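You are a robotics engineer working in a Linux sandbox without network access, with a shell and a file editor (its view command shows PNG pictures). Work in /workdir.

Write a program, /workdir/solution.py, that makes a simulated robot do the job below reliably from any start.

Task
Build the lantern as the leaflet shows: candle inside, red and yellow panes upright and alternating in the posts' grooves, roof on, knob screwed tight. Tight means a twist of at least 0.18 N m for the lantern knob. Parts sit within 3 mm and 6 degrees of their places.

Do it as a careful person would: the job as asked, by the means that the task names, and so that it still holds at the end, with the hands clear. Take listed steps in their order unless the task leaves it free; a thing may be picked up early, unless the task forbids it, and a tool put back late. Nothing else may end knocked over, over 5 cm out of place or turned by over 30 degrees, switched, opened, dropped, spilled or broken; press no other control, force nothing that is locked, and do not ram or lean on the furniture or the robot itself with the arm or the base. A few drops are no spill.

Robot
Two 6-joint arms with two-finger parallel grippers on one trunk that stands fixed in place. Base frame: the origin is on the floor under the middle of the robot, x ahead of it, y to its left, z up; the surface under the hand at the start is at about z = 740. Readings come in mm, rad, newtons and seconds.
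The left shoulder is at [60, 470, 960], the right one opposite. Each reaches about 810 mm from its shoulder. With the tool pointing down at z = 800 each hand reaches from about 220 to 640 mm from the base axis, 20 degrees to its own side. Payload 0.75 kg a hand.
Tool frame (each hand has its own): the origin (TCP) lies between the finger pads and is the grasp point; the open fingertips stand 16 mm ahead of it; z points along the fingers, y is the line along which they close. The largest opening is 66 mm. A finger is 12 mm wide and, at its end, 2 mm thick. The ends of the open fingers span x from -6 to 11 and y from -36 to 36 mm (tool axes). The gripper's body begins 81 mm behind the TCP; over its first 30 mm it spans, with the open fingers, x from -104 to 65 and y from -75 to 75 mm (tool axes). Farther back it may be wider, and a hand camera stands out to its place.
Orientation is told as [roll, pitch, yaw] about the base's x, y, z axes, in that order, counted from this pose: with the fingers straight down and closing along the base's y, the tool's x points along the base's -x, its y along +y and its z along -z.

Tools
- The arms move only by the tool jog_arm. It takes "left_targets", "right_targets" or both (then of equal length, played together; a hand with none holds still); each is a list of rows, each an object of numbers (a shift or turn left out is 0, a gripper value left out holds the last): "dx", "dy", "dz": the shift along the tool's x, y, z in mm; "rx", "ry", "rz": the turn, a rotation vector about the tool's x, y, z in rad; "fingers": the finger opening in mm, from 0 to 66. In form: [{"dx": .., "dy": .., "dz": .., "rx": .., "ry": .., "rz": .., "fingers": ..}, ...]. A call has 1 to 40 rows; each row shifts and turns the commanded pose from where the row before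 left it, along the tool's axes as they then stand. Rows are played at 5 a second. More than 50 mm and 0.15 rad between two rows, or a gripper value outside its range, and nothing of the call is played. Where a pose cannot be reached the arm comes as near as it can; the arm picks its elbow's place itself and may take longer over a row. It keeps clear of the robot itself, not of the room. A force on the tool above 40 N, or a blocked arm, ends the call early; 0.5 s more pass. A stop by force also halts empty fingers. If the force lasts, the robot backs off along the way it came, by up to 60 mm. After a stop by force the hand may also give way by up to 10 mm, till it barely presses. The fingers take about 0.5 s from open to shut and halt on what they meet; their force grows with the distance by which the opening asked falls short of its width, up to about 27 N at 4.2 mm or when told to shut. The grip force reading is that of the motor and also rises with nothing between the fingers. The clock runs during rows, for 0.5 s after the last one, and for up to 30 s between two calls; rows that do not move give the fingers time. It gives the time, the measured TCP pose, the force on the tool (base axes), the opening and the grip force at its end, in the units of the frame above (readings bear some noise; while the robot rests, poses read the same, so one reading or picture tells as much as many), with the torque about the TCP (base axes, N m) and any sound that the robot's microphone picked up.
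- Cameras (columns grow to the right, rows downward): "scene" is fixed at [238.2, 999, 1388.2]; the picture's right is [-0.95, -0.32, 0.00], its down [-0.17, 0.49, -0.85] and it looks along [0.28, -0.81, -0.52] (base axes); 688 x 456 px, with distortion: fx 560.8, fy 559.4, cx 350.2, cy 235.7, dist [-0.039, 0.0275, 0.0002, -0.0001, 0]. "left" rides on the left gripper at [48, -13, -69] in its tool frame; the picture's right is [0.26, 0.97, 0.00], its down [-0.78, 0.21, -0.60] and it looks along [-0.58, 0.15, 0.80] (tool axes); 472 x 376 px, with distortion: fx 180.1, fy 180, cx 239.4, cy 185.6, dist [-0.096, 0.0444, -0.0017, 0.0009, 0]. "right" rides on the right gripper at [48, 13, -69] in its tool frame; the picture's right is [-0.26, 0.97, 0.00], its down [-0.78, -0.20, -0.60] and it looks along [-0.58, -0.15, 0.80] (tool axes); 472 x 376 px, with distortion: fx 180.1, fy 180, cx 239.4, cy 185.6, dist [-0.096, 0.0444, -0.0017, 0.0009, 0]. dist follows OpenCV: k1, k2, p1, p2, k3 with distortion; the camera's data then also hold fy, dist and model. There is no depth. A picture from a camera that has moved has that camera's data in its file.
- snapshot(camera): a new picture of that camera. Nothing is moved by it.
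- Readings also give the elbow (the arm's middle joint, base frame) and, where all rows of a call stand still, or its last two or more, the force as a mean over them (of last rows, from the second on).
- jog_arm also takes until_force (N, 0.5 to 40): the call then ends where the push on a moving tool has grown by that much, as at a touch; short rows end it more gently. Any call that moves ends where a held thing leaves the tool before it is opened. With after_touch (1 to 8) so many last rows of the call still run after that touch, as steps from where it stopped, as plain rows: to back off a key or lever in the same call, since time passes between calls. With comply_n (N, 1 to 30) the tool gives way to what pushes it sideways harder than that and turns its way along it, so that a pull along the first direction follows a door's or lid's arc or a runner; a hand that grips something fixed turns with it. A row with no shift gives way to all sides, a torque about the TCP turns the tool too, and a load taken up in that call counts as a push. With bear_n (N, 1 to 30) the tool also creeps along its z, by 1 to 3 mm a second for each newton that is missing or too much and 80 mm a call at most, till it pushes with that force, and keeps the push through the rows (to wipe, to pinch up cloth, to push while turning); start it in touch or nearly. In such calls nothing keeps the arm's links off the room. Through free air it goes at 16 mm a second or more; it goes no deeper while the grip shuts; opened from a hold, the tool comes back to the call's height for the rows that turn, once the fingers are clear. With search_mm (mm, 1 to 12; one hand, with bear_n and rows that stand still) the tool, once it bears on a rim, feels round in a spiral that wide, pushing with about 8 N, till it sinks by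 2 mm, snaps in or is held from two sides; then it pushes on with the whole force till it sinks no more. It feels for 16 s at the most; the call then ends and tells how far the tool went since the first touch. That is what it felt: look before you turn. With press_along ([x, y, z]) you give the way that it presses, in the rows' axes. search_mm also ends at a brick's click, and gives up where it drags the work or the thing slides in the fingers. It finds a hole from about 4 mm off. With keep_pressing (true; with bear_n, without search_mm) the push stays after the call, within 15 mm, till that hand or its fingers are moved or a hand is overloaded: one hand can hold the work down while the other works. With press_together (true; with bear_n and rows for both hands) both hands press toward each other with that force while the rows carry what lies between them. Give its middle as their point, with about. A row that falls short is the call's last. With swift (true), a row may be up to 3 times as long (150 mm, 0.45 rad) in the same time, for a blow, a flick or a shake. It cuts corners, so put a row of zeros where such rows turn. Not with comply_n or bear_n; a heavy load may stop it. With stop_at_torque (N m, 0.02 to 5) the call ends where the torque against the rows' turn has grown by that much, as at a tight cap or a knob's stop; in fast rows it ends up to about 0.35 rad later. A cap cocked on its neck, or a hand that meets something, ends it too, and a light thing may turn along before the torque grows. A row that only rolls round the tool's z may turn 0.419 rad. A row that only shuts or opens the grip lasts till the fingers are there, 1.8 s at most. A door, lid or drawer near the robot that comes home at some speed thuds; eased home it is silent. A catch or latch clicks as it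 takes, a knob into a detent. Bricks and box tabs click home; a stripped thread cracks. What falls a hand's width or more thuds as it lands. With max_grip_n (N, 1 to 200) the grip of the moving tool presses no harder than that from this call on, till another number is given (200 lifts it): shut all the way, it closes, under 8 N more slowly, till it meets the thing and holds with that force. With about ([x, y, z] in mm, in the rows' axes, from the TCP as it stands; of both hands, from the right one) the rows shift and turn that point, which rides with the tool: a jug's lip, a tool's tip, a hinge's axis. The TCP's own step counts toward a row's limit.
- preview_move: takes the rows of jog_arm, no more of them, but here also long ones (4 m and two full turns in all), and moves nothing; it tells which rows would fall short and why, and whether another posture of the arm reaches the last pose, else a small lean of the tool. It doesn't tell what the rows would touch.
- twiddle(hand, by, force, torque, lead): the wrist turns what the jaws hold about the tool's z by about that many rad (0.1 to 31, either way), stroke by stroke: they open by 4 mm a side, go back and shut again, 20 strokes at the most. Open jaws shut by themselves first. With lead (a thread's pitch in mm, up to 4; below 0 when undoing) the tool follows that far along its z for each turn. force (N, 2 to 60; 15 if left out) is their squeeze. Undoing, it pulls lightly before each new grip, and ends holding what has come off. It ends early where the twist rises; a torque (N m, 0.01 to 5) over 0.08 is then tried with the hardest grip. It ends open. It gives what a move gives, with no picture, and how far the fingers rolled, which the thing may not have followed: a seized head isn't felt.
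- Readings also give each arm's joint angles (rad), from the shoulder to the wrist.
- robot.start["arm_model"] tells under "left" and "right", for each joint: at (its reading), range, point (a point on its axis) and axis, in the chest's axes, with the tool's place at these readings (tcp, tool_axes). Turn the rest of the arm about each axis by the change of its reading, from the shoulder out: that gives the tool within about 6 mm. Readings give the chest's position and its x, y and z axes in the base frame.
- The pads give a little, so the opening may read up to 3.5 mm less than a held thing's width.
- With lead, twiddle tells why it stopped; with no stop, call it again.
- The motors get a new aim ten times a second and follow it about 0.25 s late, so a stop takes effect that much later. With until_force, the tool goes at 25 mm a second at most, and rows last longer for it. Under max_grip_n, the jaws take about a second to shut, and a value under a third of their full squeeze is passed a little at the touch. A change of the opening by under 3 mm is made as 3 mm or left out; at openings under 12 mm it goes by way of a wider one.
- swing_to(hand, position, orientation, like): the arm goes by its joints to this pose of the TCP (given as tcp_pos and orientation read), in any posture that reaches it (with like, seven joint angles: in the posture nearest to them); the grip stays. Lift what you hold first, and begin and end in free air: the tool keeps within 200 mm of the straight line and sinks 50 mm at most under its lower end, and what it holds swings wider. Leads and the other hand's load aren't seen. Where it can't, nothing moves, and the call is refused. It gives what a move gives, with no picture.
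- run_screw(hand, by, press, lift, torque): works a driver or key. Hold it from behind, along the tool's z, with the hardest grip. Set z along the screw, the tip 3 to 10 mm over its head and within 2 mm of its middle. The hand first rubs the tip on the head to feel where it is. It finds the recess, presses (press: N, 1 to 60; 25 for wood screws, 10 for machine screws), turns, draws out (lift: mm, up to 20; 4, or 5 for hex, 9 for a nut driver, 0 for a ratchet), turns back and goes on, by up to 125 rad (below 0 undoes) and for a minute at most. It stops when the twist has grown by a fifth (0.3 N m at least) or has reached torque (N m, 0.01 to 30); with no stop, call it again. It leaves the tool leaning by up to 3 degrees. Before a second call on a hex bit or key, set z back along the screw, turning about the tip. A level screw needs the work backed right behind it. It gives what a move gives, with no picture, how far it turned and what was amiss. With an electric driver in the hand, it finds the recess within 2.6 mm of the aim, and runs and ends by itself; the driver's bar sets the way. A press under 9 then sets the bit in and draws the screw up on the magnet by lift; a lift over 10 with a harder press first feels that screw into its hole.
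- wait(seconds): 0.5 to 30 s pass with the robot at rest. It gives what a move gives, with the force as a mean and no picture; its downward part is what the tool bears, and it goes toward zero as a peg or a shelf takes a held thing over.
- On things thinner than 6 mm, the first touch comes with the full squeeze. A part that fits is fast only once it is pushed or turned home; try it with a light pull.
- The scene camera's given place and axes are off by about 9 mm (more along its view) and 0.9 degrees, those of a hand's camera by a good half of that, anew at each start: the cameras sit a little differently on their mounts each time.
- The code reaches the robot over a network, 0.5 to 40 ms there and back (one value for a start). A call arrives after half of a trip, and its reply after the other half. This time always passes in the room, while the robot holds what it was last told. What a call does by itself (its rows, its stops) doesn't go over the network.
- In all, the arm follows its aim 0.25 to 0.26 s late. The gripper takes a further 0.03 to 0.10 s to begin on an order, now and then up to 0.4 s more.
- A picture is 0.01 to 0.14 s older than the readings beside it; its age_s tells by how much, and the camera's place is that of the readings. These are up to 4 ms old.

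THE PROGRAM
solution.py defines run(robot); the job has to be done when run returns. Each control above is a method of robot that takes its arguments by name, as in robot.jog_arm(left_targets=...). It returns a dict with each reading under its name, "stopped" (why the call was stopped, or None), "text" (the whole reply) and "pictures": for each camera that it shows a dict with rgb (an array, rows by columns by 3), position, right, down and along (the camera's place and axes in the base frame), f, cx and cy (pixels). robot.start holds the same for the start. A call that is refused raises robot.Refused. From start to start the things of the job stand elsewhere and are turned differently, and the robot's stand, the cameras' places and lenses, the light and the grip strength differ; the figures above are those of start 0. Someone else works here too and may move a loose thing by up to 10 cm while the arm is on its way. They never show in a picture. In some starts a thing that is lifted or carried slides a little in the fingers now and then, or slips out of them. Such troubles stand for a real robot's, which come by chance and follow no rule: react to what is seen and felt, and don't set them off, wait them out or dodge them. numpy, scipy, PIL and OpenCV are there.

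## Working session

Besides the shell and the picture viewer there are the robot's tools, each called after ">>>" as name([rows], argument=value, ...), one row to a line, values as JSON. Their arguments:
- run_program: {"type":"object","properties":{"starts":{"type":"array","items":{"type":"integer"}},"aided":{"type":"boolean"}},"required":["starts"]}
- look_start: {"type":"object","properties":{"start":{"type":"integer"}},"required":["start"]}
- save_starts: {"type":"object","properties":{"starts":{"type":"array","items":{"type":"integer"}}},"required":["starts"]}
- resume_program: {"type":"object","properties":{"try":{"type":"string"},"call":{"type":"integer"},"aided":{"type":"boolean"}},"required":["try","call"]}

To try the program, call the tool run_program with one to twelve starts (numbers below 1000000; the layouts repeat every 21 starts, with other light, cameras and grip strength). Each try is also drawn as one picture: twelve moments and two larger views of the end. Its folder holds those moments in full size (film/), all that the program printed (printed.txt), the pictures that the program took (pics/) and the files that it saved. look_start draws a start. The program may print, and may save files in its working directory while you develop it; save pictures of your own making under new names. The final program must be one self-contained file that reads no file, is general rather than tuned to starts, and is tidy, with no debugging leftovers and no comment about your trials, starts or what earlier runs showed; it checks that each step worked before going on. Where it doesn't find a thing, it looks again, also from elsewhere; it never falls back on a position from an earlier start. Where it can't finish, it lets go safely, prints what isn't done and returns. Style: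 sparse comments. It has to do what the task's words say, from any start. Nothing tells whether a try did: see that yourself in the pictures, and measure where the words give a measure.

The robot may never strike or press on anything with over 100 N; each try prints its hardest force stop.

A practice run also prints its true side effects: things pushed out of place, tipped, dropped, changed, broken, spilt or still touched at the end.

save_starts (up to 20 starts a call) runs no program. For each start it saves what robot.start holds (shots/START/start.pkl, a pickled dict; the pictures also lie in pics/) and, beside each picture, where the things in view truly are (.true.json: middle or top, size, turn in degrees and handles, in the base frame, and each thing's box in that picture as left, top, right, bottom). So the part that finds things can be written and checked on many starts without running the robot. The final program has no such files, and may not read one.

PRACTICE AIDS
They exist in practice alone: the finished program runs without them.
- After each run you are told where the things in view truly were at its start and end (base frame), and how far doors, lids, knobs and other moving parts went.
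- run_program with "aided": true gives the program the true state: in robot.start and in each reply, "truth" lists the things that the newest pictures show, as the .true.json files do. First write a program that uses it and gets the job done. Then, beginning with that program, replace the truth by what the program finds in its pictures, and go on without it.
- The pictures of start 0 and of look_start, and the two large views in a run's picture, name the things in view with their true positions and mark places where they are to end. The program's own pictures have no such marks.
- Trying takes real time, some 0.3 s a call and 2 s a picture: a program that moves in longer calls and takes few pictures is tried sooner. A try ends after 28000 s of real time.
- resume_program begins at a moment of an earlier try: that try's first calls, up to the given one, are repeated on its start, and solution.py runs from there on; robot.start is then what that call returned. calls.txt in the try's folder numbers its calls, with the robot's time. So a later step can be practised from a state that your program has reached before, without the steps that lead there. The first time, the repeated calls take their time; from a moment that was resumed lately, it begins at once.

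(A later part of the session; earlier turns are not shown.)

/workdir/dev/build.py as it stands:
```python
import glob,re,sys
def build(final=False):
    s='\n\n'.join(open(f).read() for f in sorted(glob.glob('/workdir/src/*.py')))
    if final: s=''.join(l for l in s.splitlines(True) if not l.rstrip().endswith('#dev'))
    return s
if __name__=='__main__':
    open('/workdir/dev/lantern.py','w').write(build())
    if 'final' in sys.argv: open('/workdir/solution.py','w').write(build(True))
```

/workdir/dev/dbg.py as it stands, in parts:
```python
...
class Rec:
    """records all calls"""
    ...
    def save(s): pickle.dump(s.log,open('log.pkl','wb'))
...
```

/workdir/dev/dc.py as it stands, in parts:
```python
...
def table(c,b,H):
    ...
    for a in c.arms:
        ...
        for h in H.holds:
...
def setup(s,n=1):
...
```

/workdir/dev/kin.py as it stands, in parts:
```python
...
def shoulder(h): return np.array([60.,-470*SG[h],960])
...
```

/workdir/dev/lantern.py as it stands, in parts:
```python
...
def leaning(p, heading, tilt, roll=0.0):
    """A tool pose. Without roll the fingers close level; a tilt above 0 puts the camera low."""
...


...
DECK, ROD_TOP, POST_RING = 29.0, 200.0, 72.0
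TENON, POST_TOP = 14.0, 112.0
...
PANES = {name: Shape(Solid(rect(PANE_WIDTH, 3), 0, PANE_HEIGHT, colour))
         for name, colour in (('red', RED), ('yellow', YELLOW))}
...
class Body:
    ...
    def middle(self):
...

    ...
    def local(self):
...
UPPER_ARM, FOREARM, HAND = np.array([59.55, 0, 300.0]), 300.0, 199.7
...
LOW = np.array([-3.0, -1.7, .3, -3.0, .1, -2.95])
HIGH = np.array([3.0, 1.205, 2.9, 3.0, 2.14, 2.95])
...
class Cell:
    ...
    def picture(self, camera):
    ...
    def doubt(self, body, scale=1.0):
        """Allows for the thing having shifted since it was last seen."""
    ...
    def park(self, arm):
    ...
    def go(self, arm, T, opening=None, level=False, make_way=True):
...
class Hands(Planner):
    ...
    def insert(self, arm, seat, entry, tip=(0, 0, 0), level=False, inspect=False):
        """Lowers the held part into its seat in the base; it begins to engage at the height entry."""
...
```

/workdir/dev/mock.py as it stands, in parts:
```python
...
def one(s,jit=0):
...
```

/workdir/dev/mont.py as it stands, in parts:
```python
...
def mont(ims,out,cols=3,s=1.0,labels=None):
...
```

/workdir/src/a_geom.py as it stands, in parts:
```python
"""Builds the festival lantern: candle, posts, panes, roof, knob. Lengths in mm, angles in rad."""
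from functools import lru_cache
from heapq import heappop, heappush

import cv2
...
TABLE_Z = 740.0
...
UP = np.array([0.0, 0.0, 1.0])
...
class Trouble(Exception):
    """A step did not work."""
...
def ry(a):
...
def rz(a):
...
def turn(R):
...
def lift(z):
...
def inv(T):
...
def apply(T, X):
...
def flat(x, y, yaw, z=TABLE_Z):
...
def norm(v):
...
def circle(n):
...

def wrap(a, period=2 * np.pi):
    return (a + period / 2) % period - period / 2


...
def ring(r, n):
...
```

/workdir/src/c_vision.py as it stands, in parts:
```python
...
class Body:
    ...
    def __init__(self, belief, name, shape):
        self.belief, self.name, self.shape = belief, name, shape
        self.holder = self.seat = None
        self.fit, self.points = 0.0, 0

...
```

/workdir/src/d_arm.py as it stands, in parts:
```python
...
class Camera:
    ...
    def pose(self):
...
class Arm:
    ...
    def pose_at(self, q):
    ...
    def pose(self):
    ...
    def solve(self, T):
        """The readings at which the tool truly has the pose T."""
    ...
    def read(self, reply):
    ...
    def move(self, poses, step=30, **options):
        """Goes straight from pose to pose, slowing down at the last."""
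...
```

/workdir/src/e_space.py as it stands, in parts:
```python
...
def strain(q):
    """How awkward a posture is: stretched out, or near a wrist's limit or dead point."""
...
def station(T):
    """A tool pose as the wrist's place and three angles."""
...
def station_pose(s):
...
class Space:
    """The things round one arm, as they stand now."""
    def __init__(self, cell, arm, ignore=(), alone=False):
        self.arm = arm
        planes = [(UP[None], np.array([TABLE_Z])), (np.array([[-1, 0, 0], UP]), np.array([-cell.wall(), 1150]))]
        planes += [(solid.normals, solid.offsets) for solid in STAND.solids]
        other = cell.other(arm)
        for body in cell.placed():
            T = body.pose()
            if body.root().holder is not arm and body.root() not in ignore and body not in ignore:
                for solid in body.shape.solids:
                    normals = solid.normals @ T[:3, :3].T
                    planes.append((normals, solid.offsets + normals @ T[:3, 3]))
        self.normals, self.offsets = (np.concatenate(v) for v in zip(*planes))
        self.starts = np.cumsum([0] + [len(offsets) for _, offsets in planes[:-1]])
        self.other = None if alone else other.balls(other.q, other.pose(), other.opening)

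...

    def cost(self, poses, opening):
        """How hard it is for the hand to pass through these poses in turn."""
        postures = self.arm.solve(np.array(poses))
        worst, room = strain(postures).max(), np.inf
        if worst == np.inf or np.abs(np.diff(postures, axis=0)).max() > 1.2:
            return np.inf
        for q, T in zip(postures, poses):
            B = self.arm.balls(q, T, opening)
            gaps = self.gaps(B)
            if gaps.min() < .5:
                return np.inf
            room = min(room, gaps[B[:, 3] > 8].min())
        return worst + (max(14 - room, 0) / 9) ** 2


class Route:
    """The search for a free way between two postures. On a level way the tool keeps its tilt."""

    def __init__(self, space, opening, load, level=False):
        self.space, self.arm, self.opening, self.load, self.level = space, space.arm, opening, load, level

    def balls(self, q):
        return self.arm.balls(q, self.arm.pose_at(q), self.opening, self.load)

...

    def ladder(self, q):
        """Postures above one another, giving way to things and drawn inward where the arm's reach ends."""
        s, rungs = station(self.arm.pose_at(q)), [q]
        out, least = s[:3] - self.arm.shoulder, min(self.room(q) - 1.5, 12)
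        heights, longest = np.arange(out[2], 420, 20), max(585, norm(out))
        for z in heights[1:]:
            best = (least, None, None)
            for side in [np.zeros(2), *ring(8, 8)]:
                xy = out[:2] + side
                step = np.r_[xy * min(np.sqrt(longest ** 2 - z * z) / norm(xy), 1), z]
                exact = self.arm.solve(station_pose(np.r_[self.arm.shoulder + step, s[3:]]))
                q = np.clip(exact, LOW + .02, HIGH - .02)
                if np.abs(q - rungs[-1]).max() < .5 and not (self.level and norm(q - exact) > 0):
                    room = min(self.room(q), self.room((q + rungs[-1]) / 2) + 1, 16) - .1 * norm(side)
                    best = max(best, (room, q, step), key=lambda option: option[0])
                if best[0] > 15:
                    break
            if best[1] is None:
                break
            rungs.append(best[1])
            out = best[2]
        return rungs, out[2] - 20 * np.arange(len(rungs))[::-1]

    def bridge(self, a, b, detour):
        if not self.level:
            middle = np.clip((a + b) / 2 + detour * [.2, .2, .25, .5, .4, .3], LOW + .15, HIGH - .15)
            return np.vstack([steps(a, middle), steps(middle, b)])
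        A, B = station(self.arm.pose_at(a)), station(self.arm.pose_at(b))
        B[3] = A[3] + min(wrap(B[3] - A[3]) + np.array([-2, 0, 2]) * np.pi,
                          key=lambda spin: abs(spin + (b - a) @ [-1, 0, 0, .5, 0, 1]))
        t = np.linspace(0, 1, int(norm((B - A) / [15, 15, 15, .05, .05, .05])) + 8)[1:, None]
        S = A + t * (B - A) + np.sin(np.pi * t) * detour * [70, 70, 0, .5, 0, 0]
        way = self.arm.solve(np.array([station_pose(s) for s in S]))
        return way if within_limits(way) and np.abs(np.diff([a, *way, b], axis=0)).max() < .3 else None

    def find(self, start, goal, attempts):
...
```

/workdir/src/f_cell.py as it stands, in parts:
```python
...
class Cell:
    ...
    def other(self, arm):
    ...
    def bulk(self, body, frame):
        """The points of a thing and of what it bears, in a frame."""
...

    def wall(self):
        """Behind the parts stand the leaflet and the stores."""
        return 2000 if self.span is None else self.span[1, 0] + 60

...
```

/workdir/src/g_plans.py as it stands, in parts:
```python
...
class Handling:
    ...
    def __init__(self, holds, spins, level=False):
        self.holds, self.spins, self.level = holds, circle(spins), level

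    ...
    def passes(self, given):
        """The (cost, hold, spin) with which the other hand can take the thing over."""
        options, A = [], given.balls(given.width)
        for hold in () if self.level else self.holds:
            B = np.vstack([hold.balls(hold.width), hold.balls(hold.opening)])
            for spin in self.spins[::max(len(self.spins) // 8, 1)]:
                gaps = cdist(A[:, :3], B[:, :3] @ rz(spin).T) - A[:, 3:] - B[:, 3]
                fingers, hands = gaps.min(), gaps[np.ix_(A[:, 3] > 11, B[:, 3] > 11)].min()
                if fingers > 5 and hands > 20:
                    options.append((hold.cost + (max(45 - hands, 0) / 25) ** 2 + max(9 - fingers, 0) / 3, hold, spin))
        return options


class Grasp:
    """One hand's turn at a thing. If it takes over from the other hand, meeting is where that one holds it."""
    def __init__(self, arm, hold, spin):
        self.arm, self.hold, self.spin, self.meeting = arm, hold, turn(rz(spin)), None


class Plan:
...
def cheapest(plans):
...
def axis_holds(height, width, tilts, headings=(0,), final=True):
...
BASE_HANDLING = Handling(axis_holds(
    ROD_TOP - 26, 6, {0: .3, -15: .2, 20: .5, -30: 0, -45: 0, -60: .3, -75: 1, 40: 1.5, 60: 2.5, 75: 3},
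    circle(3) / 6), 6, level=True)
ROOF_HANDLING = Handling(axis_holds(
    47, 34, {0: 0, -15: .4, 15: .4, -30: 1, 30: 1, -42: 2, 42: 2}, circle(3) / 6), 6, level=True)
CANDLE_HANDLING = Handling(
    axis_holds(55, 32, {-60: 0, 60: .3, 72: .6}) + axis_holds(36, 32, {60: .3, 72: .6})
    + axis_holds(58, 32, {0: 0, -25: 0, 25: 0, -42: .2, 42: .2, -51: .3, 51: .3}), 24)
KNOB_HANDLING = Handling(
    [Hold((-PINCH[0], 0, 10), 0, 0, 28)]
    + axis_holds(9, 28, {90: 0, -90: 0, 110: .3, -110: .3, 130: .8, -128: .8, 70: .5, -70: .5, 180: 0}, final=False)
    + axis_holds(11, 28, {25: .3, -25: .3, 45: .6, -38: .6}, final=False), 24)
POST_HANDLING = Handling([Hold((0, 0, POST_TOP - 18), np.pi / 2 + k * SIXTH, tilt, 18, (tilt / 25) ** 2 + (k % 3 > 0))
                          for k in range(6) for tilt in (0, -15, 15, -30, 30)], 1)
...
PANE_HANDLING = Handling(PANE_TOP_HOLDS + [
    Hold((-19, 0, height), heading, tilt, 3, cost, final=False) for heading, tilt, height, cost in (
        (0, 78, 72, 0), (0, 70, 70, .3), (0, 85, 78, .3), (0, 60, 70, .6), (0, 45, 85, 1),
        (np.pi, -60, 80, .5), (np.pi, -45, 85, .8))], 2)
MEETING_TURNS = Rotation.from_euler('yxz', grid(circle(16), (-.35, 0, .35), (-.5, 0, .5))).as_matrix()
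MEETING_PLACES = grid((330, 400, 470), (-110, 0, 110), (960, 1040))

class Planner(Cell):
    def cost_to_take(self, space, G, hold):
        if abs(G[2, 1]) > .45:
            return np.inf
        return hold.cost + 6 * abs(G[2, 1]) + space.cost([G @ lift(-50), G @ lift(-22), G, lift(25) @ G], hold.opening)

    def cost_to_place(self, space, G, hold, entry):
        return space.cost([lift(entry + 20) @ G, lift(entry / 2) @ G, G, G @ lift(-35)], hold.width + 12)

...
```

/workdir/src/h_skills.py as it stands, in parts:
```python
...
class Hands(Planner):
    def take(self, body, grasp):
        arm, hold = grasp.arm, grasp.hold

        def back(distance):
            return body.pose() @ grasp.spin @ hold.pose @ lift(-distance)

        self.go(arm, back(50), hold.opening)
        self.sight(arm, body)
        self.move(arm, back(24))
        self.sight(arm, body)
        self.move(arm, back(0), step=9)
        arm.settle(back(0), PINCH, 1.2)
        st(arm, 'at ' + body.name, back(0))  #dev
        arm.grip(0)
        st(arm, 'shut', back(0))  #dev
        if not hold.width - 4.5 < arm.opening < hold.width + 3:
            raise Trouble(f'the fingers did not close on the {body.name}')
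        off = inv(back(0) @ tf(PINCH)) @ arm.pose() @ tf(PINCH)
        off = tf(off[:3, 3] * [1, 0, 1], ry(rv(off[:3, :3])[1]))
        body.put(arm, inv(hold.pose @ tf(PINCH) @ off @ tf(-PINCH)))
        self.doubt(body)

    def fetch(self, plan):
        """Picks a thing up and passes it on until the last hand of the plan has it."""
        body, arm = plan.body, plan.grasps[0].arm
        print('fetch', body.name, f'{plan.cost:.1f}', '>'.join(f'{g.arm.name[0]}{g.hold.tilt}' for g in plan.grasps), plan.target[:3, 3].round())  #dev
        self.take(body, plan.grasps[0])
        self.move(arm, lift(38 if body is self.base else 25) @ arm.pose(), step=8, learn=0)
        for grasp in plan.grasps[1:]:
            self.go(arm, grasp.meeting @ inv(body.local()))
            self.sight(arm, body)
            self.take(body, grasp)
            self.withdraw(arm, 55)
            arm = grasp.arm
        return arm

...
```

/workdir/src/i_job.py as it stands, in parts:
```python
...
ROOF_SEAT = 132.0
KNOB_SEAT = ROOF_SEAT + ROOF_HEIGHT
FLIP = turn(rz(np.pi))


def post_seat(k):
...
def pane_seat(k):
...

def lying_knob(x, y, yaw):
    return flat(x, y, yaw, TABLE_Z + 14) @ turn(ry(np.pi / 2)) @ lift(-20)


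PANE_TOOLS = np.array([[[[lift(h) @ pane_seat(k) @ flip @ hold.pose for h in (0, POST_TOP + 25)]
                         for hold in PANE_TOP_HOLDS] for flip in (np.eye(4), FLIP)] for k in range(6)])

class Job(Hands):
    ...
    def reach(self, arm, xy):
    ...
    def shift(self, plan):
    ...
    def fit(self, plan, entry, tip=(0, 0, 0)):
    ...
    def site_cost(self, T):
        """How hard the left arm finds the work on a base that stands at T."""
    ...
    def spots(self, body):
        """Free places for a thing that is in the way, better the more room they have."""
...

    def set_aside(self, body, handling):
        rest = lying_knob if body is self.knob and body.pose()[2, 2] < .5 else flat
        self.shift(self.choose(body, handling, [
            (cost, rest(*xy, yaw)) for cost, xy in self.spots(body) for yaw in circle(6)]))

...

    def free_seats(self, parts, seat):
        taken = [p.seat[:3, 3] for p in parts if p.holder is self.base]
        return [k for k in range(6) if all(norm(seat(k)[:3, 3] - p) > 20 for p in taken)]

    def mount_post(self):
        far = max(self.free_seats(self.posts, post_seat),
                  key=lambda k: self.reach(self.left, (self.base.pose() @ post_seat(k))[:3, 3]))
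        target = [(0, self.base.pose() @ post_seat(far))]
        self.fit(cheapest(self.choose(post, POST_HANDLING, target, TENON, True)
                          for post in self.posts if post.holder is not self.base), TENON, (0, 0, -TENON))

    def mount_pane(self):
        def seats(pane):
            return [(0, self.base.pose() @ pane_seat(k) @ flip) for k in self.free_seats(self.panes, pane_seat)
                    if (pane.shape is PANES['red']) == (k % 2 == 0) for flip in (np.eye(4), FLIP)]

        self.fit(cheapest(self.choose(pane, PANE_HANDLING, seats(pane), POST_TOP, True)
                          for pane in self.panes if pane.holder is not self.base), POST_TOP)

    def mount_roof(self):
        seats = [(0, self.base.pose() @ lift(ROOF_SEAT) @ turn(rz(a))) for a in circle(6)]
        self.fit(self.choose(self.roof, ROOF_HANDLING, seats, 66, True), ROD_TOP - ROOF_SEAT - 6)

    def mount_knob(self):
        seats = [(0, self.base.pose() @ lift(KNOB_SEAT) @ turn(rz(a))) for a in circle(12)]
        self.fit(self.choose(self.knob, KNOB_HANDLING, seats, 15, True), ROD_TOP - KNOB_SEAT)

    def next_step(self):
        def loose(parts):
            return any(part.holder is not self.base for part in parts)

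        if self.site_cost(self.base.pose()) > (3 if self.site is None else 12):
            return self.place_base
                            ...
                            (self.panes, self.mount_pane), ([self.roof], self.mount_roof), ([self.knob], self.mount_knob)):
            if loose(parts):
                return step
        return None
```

```bash
cd /workdir && python3 - <<'E'
p='src/e_space.py'; s=open(p).read()
a=s.index('    def cost(self, poses, opening):'); b=s.index('class Route:')
s=s[:a]+'''    def tightness(self, postures, poses, opening):
        room = np.inf
        for q, T in zip(postures, poses):
            B = self.arm.balls(q, T, opening)
            gaps = self.gaps(B)
            if gaps.min() < .5:
                return np.inf
            room = min(room, gaps[B[:, 3] > 8].min())
        return (max(14 - room, 0) / 9) ** 2

    def ranked(self, ways, opening, extra=0.0, limit=np.inf):
        """Yields (cost, index), easiest first, for those ways (a few poses each) that the hand can pass."""
        postures = self.arm.solve(ways.reshape(-1, 4, 4))
        costs = strain(postures).reshape(ways.shape[:2]).max(1) + extra
        postures = postures.reshape(*ways.shape[:2], 6)
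        smooth = np.abs(np.diff(postures, axis=1)).max((1, 2)) < 1.2
        queue = sorted((costs[k], k, False) for k in np.flatnonzero(smooth & (costs < limit)))
        while queue and queue[0][0] < limit:
            cost, k, checked = heappop(queue)
            if checked:
                yield cost, k
            else:
                heappush(queue, (cost + self.tightness(postures[k], ways[k], opening), k, True))


'''+s[b:]
a=s.index('    def ladder(self, q):'); b=s.index('    def bridge(')
s=s[:a]+'''    def rungs_above(self, q, longest):
        """Postures a little higher than q, the best first; drawn inward where the arm's reach ends."""
        s = station(self.arm.pose_at(q))
        out = s[:3] - self.arm.shoulder + 20 * UP
        for side in [np.zeros(2), *ring(8, 8)]:
            xy = (out[:2] + side) * min(np.sqrt(longest ** 2 - out[2] ** 2) / norm(out[:2] + side), 1)
            exact = self.arm.solve(station_pose(np.r_[self.arm.shoulder + [*xy, out[2]], s[3:]]))
            rung = np.clip(exact, LOW + .02, HIGH - .02)
            if np.abs(rung - q).max() < .5 and not (self.level and norm(rung - exact) > 0):
                yield rung, .1 * norm(side)
        if not self.level:
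            for bend in (0, .04):
                yield q + [0, -.035 - bend / 2, bend, 0, 0, 0], 1.0

    def ladder(self, q):
        """Postures above one another that give way to things, and the heights of their wrists."""
        wrist = station(self.arm.pose_at(q))[:3] - self.arm.shoulder
        rungs, heights, least = [q], [wrist[2]], min(self.room(q) - 1.5, 12)
        while heights[-1] < 400 and len(rungs) < 40:
            most, best = least, None
            for q, cost in self.rungs_above(rungs[-1], max(585, norm(wrist))):
                room = min(self.room(q), self.room((q + rungs[-1]) / 2) + 1, 16) - cost
                if room > most:
                    most, best = room, q
                if most >= 15:
                    break
            if best is None:
                break
            rungs.append(best)
            heights.append(max(heights[-1], station(self.arm.pose_at(best))[2] - self.arm.shoulder[2]))
        return rungs, heights

'''+s[b:]
open(p,'w').write(s)

p='src/g_plans.py'; s=open(p).read()
a=s.index('class Planner(Cell):')
s=s[:a]+'''def taking(G):
    return np.stack([G @ lift(-50), G @ lift(-22), G, lift(25) @ G], -3)


def placing(G, entry):
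    return np.stack([lift(entry + 20) @ G, lift(entry / 2) @ G, G, G @ lift(-35)], -3)


class Planner(Cell):
    def first_grasps(self, space, body, handling):
        for hold in handling.holds:
            G = body.pose() @ handling.spins @ hold.pose
            slope = np.abs(G[:, 2, 1])
            options = space.ranked(taking(G), hold.opening, np.where(slope > .45, np.inf, hold.cost + 6 * slope))
            for cost, k in islice(options, 6 if handling.level else 1):
                yield Plan(cost, body, [Grasp(space.arm, hold, handling.spins[k])])

    def meeting(self, spaces, body, giver, taker):
        """The (cost, pose) of the thing in the air at which it passes most easily from hand to hand."""
        tools = {giver.arm: giver.hold.pose, taker.arm: taker.spin @ taker.hold.pose}
        across = apply(tools[self.left], (0, 0, -HAND)) - apply(tools[self.right], (0, 0, -HAND))
        R = MEETING_TURNS @ Rotation.align_vectors([(0, 1, 0)], [across])[0].as_matrix()
        M = np.tile(np.eye(4), (len(MEETING_PLACES), len(R), 1, 1))
        M[..., :3, :3], M[..., :3, 3] = R, MEETING_PLACES[:, None] - R @ giver.hold.pose[:3, 3]
        M = M.reshape(-1, 4, 4)
        guess, best = (1 - M[:, 2, 2]) / 2, (np.inf, None)
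        ways = {arm: np.stack([M @ G @ lift(-55), M @ G], 1) for arm, G in tools.items()}
        postures = {arm: arm.solve(way.reshape(-1, 4, 4)).reshape(-1, 2, 6) for arm, way in ways.items()}
        for Q in postures.values():
            guess = guess + np.maximum(strain(Q[:, 0]), strain(Q[:, 1]))
        for k in np.argsort(guess)[:60]:
            if guess[k] >= best[0] - .2:
                break
            if spaces[giver.arm].gaps(np.pad(apply(M[k], body.shape.points), ((0, 0), (0, 1)))).min() > 25:
                cost = guess[k] + sum(spaces[arm].tightness(postures[arm][k], ways[arm][k], 45, 30) for arm in tools)
                best = min(best, (cost, M[k]), key=lambda option: option[0])
        return best

    def can_carry(self, space, body, grasp, target, entry):
        G = body.pose() @ grasp.spin @ grasp.hold.pose
        ends = grasp.arm.solve(np.array([lift(25) @ G, lift(entry + 20) @ target @ grasp.hold.pose]))
        return Route(space, grasp.hold.width, self.bulk(body, G), level=True).find(*ends, 25) is not None

    def choose(self, body, handling, targets, entry=None, costs=0.0):
        """The easiest plan to bring a thing to one of the targets, if need be from hand to hand.

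        With an entry the targets are seats that begin to engage at that height, else places on the table."""
        before, after = ({arm: Space(self, arm, ignore, alone=True) for arm in self.arms} for ignore in ((), [body]))
        queue = sorted(plan for arm in self.arms for plan in self.first_grasps(before[arm], body, handling))
        done, best = set(), Plan(np.inf, body, [])
        while queue and queue[0].cost < best.cost - .2:
            plan = heappop(queue)
            last = plan.grasps[-1]
            if (last.arm, last.hold) in done:
                continue
            if len(plan.grasps) > 1 and last.meeting is None:
                more, last.meeting = self.meeting(after, body, plan.grasps[-2], last)
                heappush(queue, Plan(plan.cost + more, body, plan.grasps))
                continue
            if not handling.level:
                done.add((last.arm, last.hold))
            if last.hold.final or entry is None:
                ways = placing(np.array(targets) @ last.hold.pose, entry or 10)
                for cost, k in after[last.arm].ranked(ways, last.hold.width + 12, plan.cost + costs, best.cost):
                    if not handling.level or self.can_carry(after[last.arm], body, last, targets[k], entry or 10):
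                        best = Plan(cost, body, plan.grasps, targets[k])
                        break
            for cost, hold, spin in handling.passes(last.hold) if len(plan.grasps) < 3 else ():
                heappush(queue, Plan(plan.cost + 3 + cost, body, plan.grasps + [Grasp(self.other(last.arm), hold, spin)]))
        return best if best.grasps else None
'''
s=s.replace("self.holds, self.spins, self.level = holds, circle(spins), level","self.holds, self.spins, self.level = holds, turns(spins), level")
s=s.replace("B[:, :3] @ rz(spin).T)","apply(spin, B[:, :3]))")
s=s.replace("arm, hold, turn(rz(spin)), None","arm, hold, spin, None")
s=s.replace('''    axis_holds(55, 32, {-60: 0, 60: .3, 72: .6}) + axis_holds(36, 32, {60: .3, 72: .6})
    + axis_holds(58, 32, {0: 0, -25: 0, 25: 0, -42: .2, 42: .2, -51: .3, 51: .3}), 24)''','''    axis_holds(36, 32, {60: .3, 72: .6})
    + axis_holds(58, 32, {sign * tilt: tilt / 150 for tilt in (0, 25, 42, 48, 54, 60, 66, 72) for sign in (1, -1)}), 72)''')
open(p,'w').write(s)
p='src/e_space.py'; s=open(p).read()
s=s.replace("def tightness(self, postures, poses, opening):","def tightness(self, postures, poses, opening, wish=14):").replace("return (max(14 - room, 0) / 9) ** 2","return (1.5 * max(1 - room / wish, 0)) ** 2")
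open(p,'w').write(s)
p='src/a_geom.py'; s=open(p).read()
s=s.replace("from functools import lru_cache\nfrom heapq import heappop, heappush\n","from contextlib import contextmanager\nfrom functools import lru_cache\nfrom heapq import heappop, heappush\nfrom itertools import islice\n")
s=s.replace('''def wrap(a,''','''def turns(n):
    return np.array([turn(rz(a)) for a in circle(n)])


def wrap(a,''')
open(p,'w').write(s)

p='src/f_cell.py'; s=open(p).read()
s=s.replace('''    def wall(self):''','''    @contextmanager
    def supposing(self, places):
        """Lets things be elsewhere for a while: places maps each to its (holder, seat)."""
        before = {body: (body.holder, body.seat) for body in places}
        try:
            for body, (holder, seat) in places.items():
                body.holder, body.seat = holder, seat @ inv(body.local()) @ body.seat
            yield
        finally:
            for body, (holder, seat) in before.items():
                body.holder, body.seat = holder, seat

    def wall(self):''')
open(p,'w').write(s)

p='src/i_job.py'; s=open(p).read()
a=s.index('    def set_aside(self'); b=s.index('    def free_seats(')
s=s[:a]+'''    def set_aside(self, body, handling, onward=None, limit=np.inf):
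        """A plan to move a thing to a free spot, if given one from which onward() finds a plan within the limit."""
        options = []
        for cost, xy in self.spots(body):
            targets = [flat(*xy, 0) @ handling.spins]
            if body is self.knob:
                targets += [flat(*xy, yaw) @ LYING @ handling.spins for yaw in circle(8)]
            options += [(cost, group) for group in targets]
        best = None
        for _ in range(14):
            if not options:
                break
            targets = np.concatenate([group for _, group in options])
            plan = self.choose(body, handling, targets, costs=np.repeat([c for c, _ in options], len(handling.spins)))
            if plan is None or plan.cost + 3 > limit or onward is None:
                return best if onward else plan
            with self.supposing({body: (None, plan.target)}):
                rest = onward()
            if rest and plan.cost + rest.cost < limit:
                best, limit = plan, plan.cost + rest.cost - 1
            options = [(c, group) for c, group in options if np.abs(group - plan.target).max((1, 2)).min() > 1e-6]
        return best

    def mount(self, body, handling, plan_for, *details):
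        """Fits a thing, or first moves it to where that is easier."""
        plan = plan_for()
        detour = self.set_aside(body, handling, plan_for, plan.cost - 1 if plan else np.inf) if (
            plan is None or plan.cost > 11) else None
        if detour:
            return self.shift(detour)
        self.fit(plan, *details)

    # The steps

    def place_base(self):
        sites = self.sites()
        if not sites:
            raise Trouble('there is no room for the base within reach')
        cost, self.site = sites[0]
        print('site', self.site[:2, 3].round(), f'cost {cost:.1f} now {self.site_cost(self.base.pose()):.1f}')  #dev
        for body, handling in ((self.candle, CANDLE_HANDLING), (self.knob, KNOB_HANDLING)):
            if body.holder is None and norm(body.middle()[:2] - self.site[:2, 3]) < 135:
                return self.shift(self.set_aside(body, handling))
        self.shift(self.choose(self.base, BASE_HANDLING, self.site @ turns(6)) or self.set_aside(self.base, BASE_HANDLING))

    def candle_plan(self):
        return self.choose(self.candle, CANDLE_HANDLING, self.base.pose() @ lift(DECK) @ turns(48), ROD_TOP - DECK)

    def mount_candle(self):
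        self.mount(self.candle, CANDLE_HANDLING, self.candle_plan, ROD_TOP - DECK)

'''+s[b:]
s=s.replace('''def lying_knob(x, y, yaw):
    return flat(x, y, yaw, TABLE_Z + 14) @ turn(ry(np.pi / 2)) @ lift(-20)


''','').replace("FLIP = turn(rz(np.pi))\n","LYING = lift(14) @ turn(ry(np.pi / 2)) @ lift(-20)\n")
s=s.replace("for flip in (np.eye(4), FLIP)] for k","for flip in turns(2)] for k")
a=s.index('    def mount_post(self'); b=s.index('    def next_step(')
s=s[:a]+'''    def mount_post(self):
        far = max(self.free_seats(self.posts, post_seat),
                  key=lambda k: self.reach(self.left, (self.base.pose() @ post_seat(k))[:3, 3]))
        self.fit(cheapest(self.choose(post, POST_HANDLING, [self.base.pose() @ post_seat(far)], TENON)
                          for post in self.posts if post.holder is not self.base), TENON, (0, 0, -TENON))

    def mount_pane(self):
        def seats(pane):
            return [self.base.pose() @ pane_seat(k) @ flip for k in self.free_seats(self.panes, pane_seat)
                    if (pane.shape is PANES['red']) == (k % 2 == 0) for flip in turns(2)]

        self.fit(cheapest(self.choose(pane, PANE_HANDLING, seats(pane), POST_TOP)
                          for pane in self.panes if pane.holder is not self.base), POST_TOP)

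    def mount_roof(self):
        seats = self.base.pose() @ lift(ROOF_SEAT) @ turns(6)
        self.fit(self.choose(self.roof, ROOF_HANDLING, seats, 66), ROD_TOP - ROOF_SEAT - 6)

    def knob_plan(self):
        return self.choose(self.knob, KNOB_HANDLING, self.base.pose() @ lift(KNOB_SEAT) @ turns(12), 15)

    def mount_knob(self):
        self.mount(self.knob, KNOB_HANDLING, self.knob_plan, ROD_TOP - KNOB_SEAT)

'''+s[b:]
open(p,'w').write(s)
E
python3 dev/build.py && cd dev && time python3 mock.py
```

```text
0 ok cpu46 move626s | site [430. 172.] cost 4.0 now inf base:0.7/l-45 candle:5.5/r42@536.-16. candle:3.9/l66 pane:7.1/r78>l-12 knob:5.5/r110>l0
1 ok cpu70 move633s | site [455. 193.] cost 1.2 now inf base:0.4/l-30 candle:1.1/l-48 knob:6.5/r-128>l0
3 FAIL mount_post the right arm finds no free way @fit/insert/go/park/go cpu6 move148s | site [436. 182.] cost 1.4 now inf base:0.5/l-30 candle:6.9/r66
2 ok cpu30 move642s | site [355.  81.] cost 1.2 now inf base:0.5/l-30 candle:1.7/r-48 knob:7.7/r110>l0
4 ok cpu79 move728s | site [421. 138.] cost 1.5 now inf base:0.5/l-30 candle:7.5/l60 knob:5.8/r-110>l0
5 ok cpu80 move672s | site [404.  93.] cost 2.9 now 5.9 base:0.4/l-30 candle:2.8/l-54 post:3.4/l0 pane:7.0/r-60>l22 knob:4.2/r-38@396.-191. knob:6.3/r110>l0
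7 ok cpu50 move638s | site [386. 125.] cost 3.9 now inf base:1.7/r40 candle:1.4/r-48 pane:7.3/r-60>l22 knob:5.7/r110>l0
6 ok cpu77 move611s | site [527. 198.] cost 4.2 now inf base:0.7/l-45 candle:1.2/l-48 post:3.9/l-15 pane:9.3/r-60>l35 pane:9.3/r-60>l35 knob:9.1/r-110>l0
8 ok cpu71 move700s | site [419. 489.] cost 4.8 now inf base:0.6/l-45 candle:1.1/l-54 pane:9.1/r-45>l35 pane:9.1/r-45>l35 pane:9.4/r-45>l35 pane:7.1/r70>l-12 knob:8.4/r110>l0
9 ok cpu85 move786s | site [536. 418.] cost 6.7 now inf base:1.4/l-45 candle:4.1/r42@492.-80. candle:1.6/l-54 roof:2.4/l30 knob:7.6/r110>l0
10 FAIL mount_knob the left arm finds no free way @mount/shift/set_down/go/go cpu64 move626s | site [471. 284.] cost 0.8 now 3.8 base:0.4/l-30 candle:1.9/r42@337.106. candle:1.2/l-48 pane:7.1/r-60>l22 knob:3.2/l-38@337.106.
11 ok cpu74 move638s | site [437. 131.] cost 2.4 now inf base:0.5/l-30 candle:1.5/l-48 pane:7.2/r-60>l22 pane:7.3/r-60>l22 pane:7.4/r78>l-12 knob:7.3/r130>l0
13 ok cpu29 move603s | site [402.  56.] cost 4.6 now inf base:0.7/l-45 candle:1.7/r-48 post:3.7/l-15 knob:8.7/r110>l0
12 ok cpu107 move743s | site [460. 189.] cost 2.1 now inf base:0.7/l-45 candle:8.2/r54@406.31. candle:1.3/l-48 knob:9.2/r70@646.-319. knob:7.4/r110>l0
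14 ok cpu40 move661s | site [422. 626.] cost 3.4 now inf base:0.5/l-30 candle:0.9/l-54 pane:7.0/r78>l-12 knob:5.9/r110>l0
15 ok cpu48 move574s | site [462. 259.] cost 0.6 now 3.6 base:0.3/l-30 candle:3.1/l-48 pane:7.1/r-60>l22 knob:5.8/r-128>l0
16 ok cpu76 move669s | site [461. 212.] cost 1.4 now inf base:0.6/l-30 candle:1.1/l-54 pane:7.3/r-60>l22 pane:7.4/r-60>l22 pane:7.3/r78>l-12 knob:7.5/r-110>l0
18 FAIL mount_post the right arm finds no free way @fit/insert/go/park/go cpu4 move124s | candle:3.5/r60
17 ok cpu48 move616s | site [429. 209.] cost 0.8 now inf base:0.4/l-30 candle:9.7/r-25>l72 pane:7.2/r-60>l22 knob:6.1/r110>l0
Still running in the background as job /tmp/bash_jobs.1000/e8f530897cef (pid 4461).
```

```bash
cd /workdir; cat /tmp/bash_jobs.1000/e8f530897cef/stdout | tail -2; cat /tmp/bash_jobs.1000/e8f530897cef/rc; cd dev && cat > dc3.py <<'E'
from dc import *
fd=Route.find
def find(s,start,goal,attempts):
    w=fd(s,start,goal,attempts)
    if w is None and attempts==300:
        B=s.balls(start); g=s.space.gaps(B); k=g.argmin(); B2=s.balls(goal); g2=s.space.gaps(B2); k2=g2.argmin()
        print('  ROUTE',s.arm.name,start,goal,'room',g[k].round(1),k,B[k],g2[k2].round(1),k2,B2[k2],'ladders',len(s.ladder(start)[0]),len(s.ladder(goal)[0]),s.arm.pose_at(start)[:3,3],s.arm.pose_at(start)[:3,2],file=sys.stderr)
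        print([ (round(s.room(q),1),c) for q,c in s.rungs_above(s.ladder(start)[0][-1],600)],file=sys.stderr)
    return w
Route.find=find
for s in (3,18): one(s)
E
python3 dc3.py 2>&1 | sed 's/np.float64//g'
```

```text
17 ok cpu48 move616s | site [429. 209.] cost 0.8 now inf base:0.4/l-30 candle:9.7/r-25>l72 pane:7.2/r-60>l22 knob:6.1/r110>l0
19 ok cpu43 move563s | candle:7.6/r66 pane:7.0/r-60>l22 knob:7.5/r-110>l0
0
  ROUTE right [ 1.17  0.99  1.09 -1.71  0.39  1.91] [-0.18 -0.28  1.9   0.    1.52 -0.18] room 2.3 129 [271.87  32.31 925.73  48.  ] 20.0 130 [  60. -470.  960.   45.] ladders 5 7 [406.37 155.56 844.5 ] [ 0.67  0.62 -0.41]
[((-10.6), (0.0)), ((-15.4), (0.8)), ((-16.4), (0.8)), ((-15.0), (0.8)), ((-10.7), (0.8)), ((-6.2), (0.8)), ((-4.2), (0.8)), ((-6.6), (0.8)), ((-11.2), (0.8)), ((-9.9), 1.0), ((-4.5), 1.0)]
3 FAIL mount_post the right arm finds no free way @fit/insert/go/park/go cpu4 move148s | site [436. 182.] cost 1.4 now inf base:0.5/l-30 candle:6.9/r66
  ROUTE right [ 1.21  0.95  1.1  -1.34  0.42  1.57] [-0.18 -0.28  1.9   0.    1.52 -0.18] room 12.2 39 [391.33 113.24 872.3    9.45] 20.0 130 [  60. -470.  960.   45.] ladders 3 7 [383.34 155.09 848.53] [ 0.64  0.58 -0.5 ]
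[((5.8), (0.0)), ((2.3), (0.8)), ((1.6), (0.8)), ((1.7), (0.8)), ((4.1), (0.8)), ((7.5), (0.8)), ((9.7), (0.8)), ((8.3), (0.8)), ((5.2), (0.8)), ((4.0), 1.0), ((8.0), 1.0)]
18 FAIL mount_post the right arm finds no free way @fit/insert/go/park/go cpu3 move124s | candle:3.5/r60
```

```bash
cd /workdir && python3 - <<'E'
p='src/g_plans.py'; s=open(p).read()
s=s.replace('''    def first_grasps(self, space, body, handling):
        for hold in handling.holds:
''','''    def first_grasps(self, space, body, handling):
        if body.holder is space.arm:
            yield Plan(0, body, [body.grasp])
        for hold in () if body.holder in self.arms else handling.holds:
''')
s=s.replace('''    def choose(self, body, handling, targets, entry=None, costs=0.0):
        """The easiest plan to bring a thing to one of the targets, if need be from hand to hand.

        With an entry the targets are seats that begin to engage at that height, else places on the table."""
        before, after = ({arm: Space(self, arm, ignore, alone=True) for arm in self.arms} for ignore in ((), [body]))
        queue = sorted(plan for arm in self.arms for plan in self.first_grasps(before[arm], body, handling))
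        done, best = set(), Plan(np.inf, body, [])
        while queue and queue[0].cost < best.cost - .2:
            plan = heappop(queue)
            last = plan.grasps[-1]
''','''    def choose(self, bodies, handling, targets, entry=None, costs=0.0):
        """The easiest plan to bring one of some like things to one of the targets, if need be from hand to hand.

        With an entry the targets are seats that begin to engage at that height, else places on the table."""
        without = {body: {arm: Space(self, arm, [body], alone=True) for arm in self.arms} for body in [None, *bodies]}
        queue = sorted(plan for space in without[None].values() for body in bodies
                       for plan in self.first_grasps(space, body, handling))
        done, best = set(), Plan(np.inf, None, [])
        while queue and queue[0].cost < best.cost - .2:
            plan = heappop(queue)
            body, last, after = plan.body, plan.grasps[-1], without[plan.body]
''')
open(p,'w').write(s)
p='src/i_job.py'; s=open(p).read()
s=s.replace("self.choose(body, handling, targets, costs","self.choose([body], handling, targets, costs")
for n in ('base','candle','roof','knob'): s=s.replace(f"self.choose(self.{n},",f"self.choose([self.{n}],")
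a=s.index('        self.fit(cheapest(self.choose(post'); b=s.index('    def mount_roof(')
s=s[:a]+'''        plan = self.choose(self.loose(self.posts), POST_HANDLING, [self.base.pose() @ post_seat(far)], TENON)
        self.fit(plan, TENON, (0, 0, -TENON))

    def pane_plan(self, shape, parity):
        seats = [self.base.pose() @ pane_seat(k) @ flip for k in self.free_seats(self.panes, pane_seat)
                 if k % 2 == parity for flip in turns(2)]
        return self.choose([p for p in self.loose(self.panes) if p.shape is shape], PANE_HANDLING, seats, POST_TOP)

    def mount_pane(self):
        self.fit(cheapest([self.pane_plan(PANES['red'], 0), self.pane_plan(PANES['yellow'], 1)]), POST_TOP)

'''+s[b:]
s=s.replace('''        def loose(parts):
            return any(part.holder is not self.base for part in parts)

''','').replace("if loose(parts):","if self.loose(parts):")
s=s.replace('''    def free_seats(''','''    def loose(self, parts):
        """The parts that are still to be mounted; only the one in hand, if there is one."""
        return [p for p in parts if p.holder in self.arms] or [p for p in parts if p.holder is not self.base]

    def free_seats(''')
open(p,'w').write(s)
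p='src/h_skills.py'; s=open(p).read()
s=s.replace('''        self.take(body, plan.grasps[0])
        self.move(arm, lift(38 if body is self.base else 25) @ arm.pose(), step=8, learn=0)
''','''        if len(plan.grasps) == 1:
            self.park(self.other(arm))
        if body.holder is not arm:
            self.take(body, plan.grasps[0])
            self.move(arm, lift(38 if body is self.base else 25) @ arm.pose(), step=8, learn=0)
''')
s=s.replace('''        self.doubt(body)

    def fetch''','''        body.grasp = grasp
        self.doubt(body)

    def fetch''')
open(p,'w').write(s)
p='src/c_vision.py'; s=open(p).read()
s=s.replace("self.holder = self.seat = None\n","self.holder = self.seat = self.grasp = None\n")
open(p,'w').write(s)
E
python3 dev/build.py && cd dev && sed -i 's/for s in (3,18)/for s in (3,18,10)/' dc3.py && python3 dc3.py 2>&1 | sed 's/np.float64//g'; python3 - <<'E'
from mont import mont; import cv2
mont([cv2.imread(f'/workdir/shots/{s}/pics/000_scene.png') for s in range(1,17)],'/workdir/tmp/m.png',4,.62,list(range(1,17)))
E
```

```text
3 ok cpu26 move599s | site [436. 182.] cost 1.4 now inf base:0.5/l-30 candle:6.9/r66 pane:7.2/r-60>l22 knob:6.5/r110>l0
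Traceback (most recent call last):
  File "/workdir/dev/dc3.py", line 11, in <module>
    for s in (3,18,10): one(s)
                        ~~~^^^
  File "/workdir/dev/mock.py", line 25, in one
    step()
    ~~~~^^
  File "/workdir/dev/lantern.py", line 1531, in mount_knob
    self.mount(self.knob, KNOB_HANDLING, self.knob_plan, ROD_TOP - KNOB_SEAT)
    ~~~~~~~~~~^^^^^^^^^^^^^^^^^^^^^^^^^^^^^^^^^^^^^^^^^^^^^^^^^^^^^^^^^^^^^^^
  File "/workdir/dev/lantern.py", line 1476, in mount
    detour = self.set_aside(body, handling, plan_for, plan.cost - 1 if plan else np.inf) if (
             ~~~~~~~~~~~~~~^^^^^^^^^^^^^^^^^^^^^^^^^^^^^^^^^^^^^^^^^^^^^^^^^^^^^^^^^^^^^
  File "/workdir/dev/lantern.py", line 1453, in set_aside
    for cost, xy in self.spots(body):
                    ~~~~~~~~~~^^^^^^
  File "/workdir/dev/lantern.py", line 1440, in spots
    room = np.minimum(room, norm(S - self.site[:2, 3]) - 100 - size)
                                     ~~~~~~~~~^^^^^^^
TypeError: 'NoneType' object is not subscriptable
```

View /workdir/tmp/m.png

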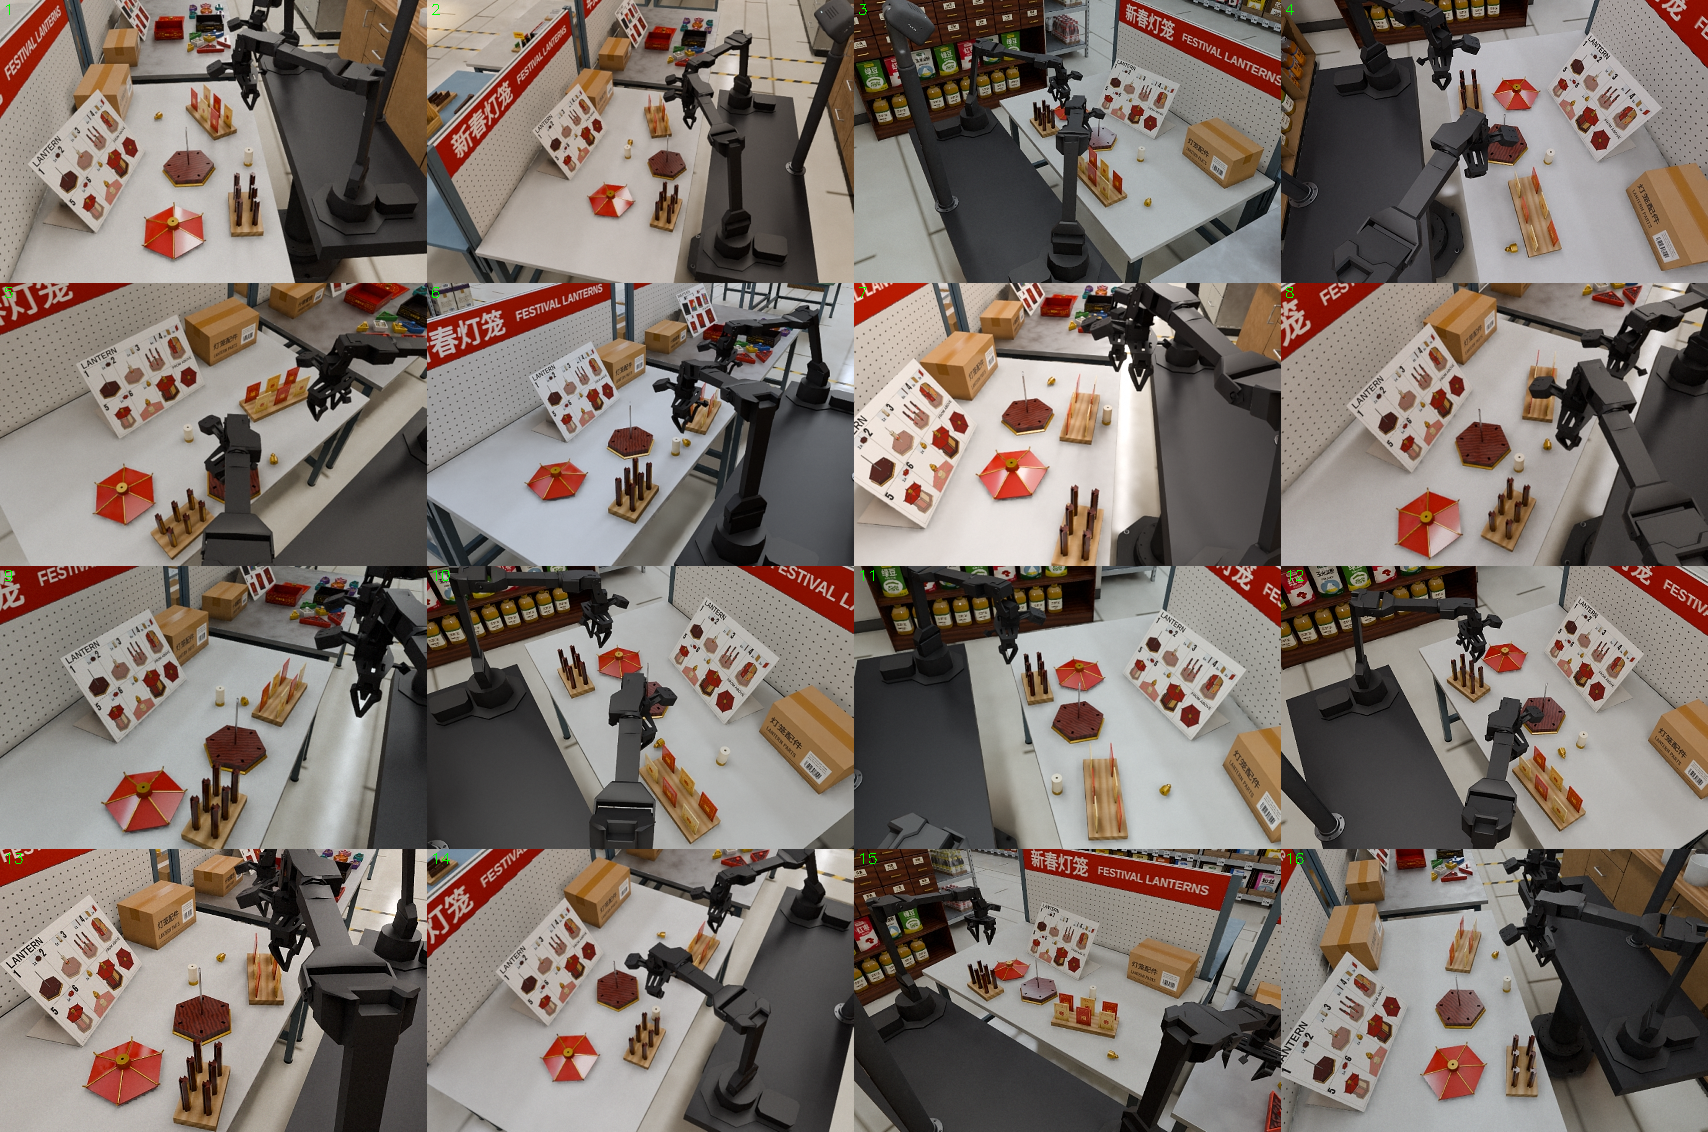

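```bash
cd /workdir && python3 - <<'E'
p='src/e_space.py'; s=open(p).read()
s=s.replace("planes = [(UP[None], np.array([TABLE_Z])), (","planes = [(UP[None], np.array([TABLE_Z + (ROD_TOP if cell.span is None else 0)])),\n                  (")
open(p,'w').write(s)
p='src/i_job.py'; s=open(p).read()
s=s.replace("norm(S - self.site[:2, 3]) - 100 - size","norm(S - (self.base.pose() if self.site is None else self.site)[:2, 3]) - 100 - size")
open(p,'w').write(s)
E
python3 dev/build.py
cat > solution.py <<'E'
import sys; sys.path.insert(0,'/workdir/dev')
from dbg import *
OUTLOOKS=((430,430,1070,0,.15),(420,170,1060,0,.15),(460,330,1040,-1.4,0),(570,300,1030,-2.7,-.5),(440,230,1030,1.1,0))
def run(robot):
    rec=Rec(robot)
    try:
        c=Job(rec)
        for a in c.arms:
            c.park(c.other(a))
            for x,y,z,h,t in OUTLOOKS:
                c.go(a,leaning((x,a.side*y,z),a.side*h,t),36); c.picture(a.camera)
        c.park(c.right); c.picture(c.scene)
    finally: rec.save()
E
cd dev; python3 - <<'E'
from dc import *
sys.path.insert(0,'/workdir'); import solution as S
c=setup(0,0)
for a in c.arms:
    for x,y,z,h,t in S.OUTLOOKS: q=a.solve(leaning((x,a.side*y,z),a.side*h,t)); print(q,strain(q).round(1))
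E
python3 dc3.py 2>&1 | sed 's/np.float64//g'
```

```text
[-0.12 -0.06  1.61  0.02  1.44 -0.12] 0.0
[-0.74  0.31  1.16  0.1   1.56 -0.73] 0.0
[-0.34  0.22  1.35  0.    1.57  1.06] 0.1
[-0.46  0.41  1.19  0.41  1.25  2.17] 0.3
[-0.56  0.31  1.25  0.    1.58 -1.66] 0.2
[ 0.12 -0.06  1.61 -0.02  1.44  0.12] 0.0
[ 0.74  0.31  1.16 -0.1   1.56  0.73] 0.0
[ 0.34  0.22  1.35  0.    1.57 -1.06] 0.1
[ 0.46  0.41  1.19 -0.41  1.25 -2.17] 0.3
[0.56 0.31 1.25 0.   1.58 1.66] 0.2
3 ok cpu24 move599s | site [436. 182.] cost 1.4 now inf base:0.5/l-30 candle:6.9/r66 pane:7.2/r-60>l22 knob:6.5/r110>l0
18 ok cpu112 move683s | candle:3.5/r60 pane:7.1/r-60>l22 pane:7.1/r78>l-12 knob:2.7/l110@523.467. knob:11.8/l70>r180>l0
  ROUTE left [-1.02  0.92  1.3   1.2   0.86 -1.92] [-1.15  0.88  1.25  0.52  1.46  0.76] room 10.5 54 [422.71  73.69 858.21  12.5 ] 18.5 23 [345.26  60.16 849.73  13.  ] ladders 1 22 [485.26  46.29 787.91] [ 0.79  0.07 -0.62]
[((7.1), (0.0)), ((5.7), (0.8)), ((4.4), (0.8)), ((4.7), (0.8)), ((6.4), (0.8)), ((8.6), (0.8)), ((9.4), (0.8)), ((9.4), (0.8)), ((7.9), (0.8)), ((5.3), 1.0), ((4.8), 1.0)]
10 FAIL mount_knob the left arm finds no free way @mount/shift/set_down/go/go cpu26 move635s | site [471. 284.] cost 0.8 now 3.8 base:0.4/l-30 candle:1.9/r42@337.106. candle:1.2/l-48 pane:7.1/r-60>l22 knob:3.2/l-38@337.106.
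```

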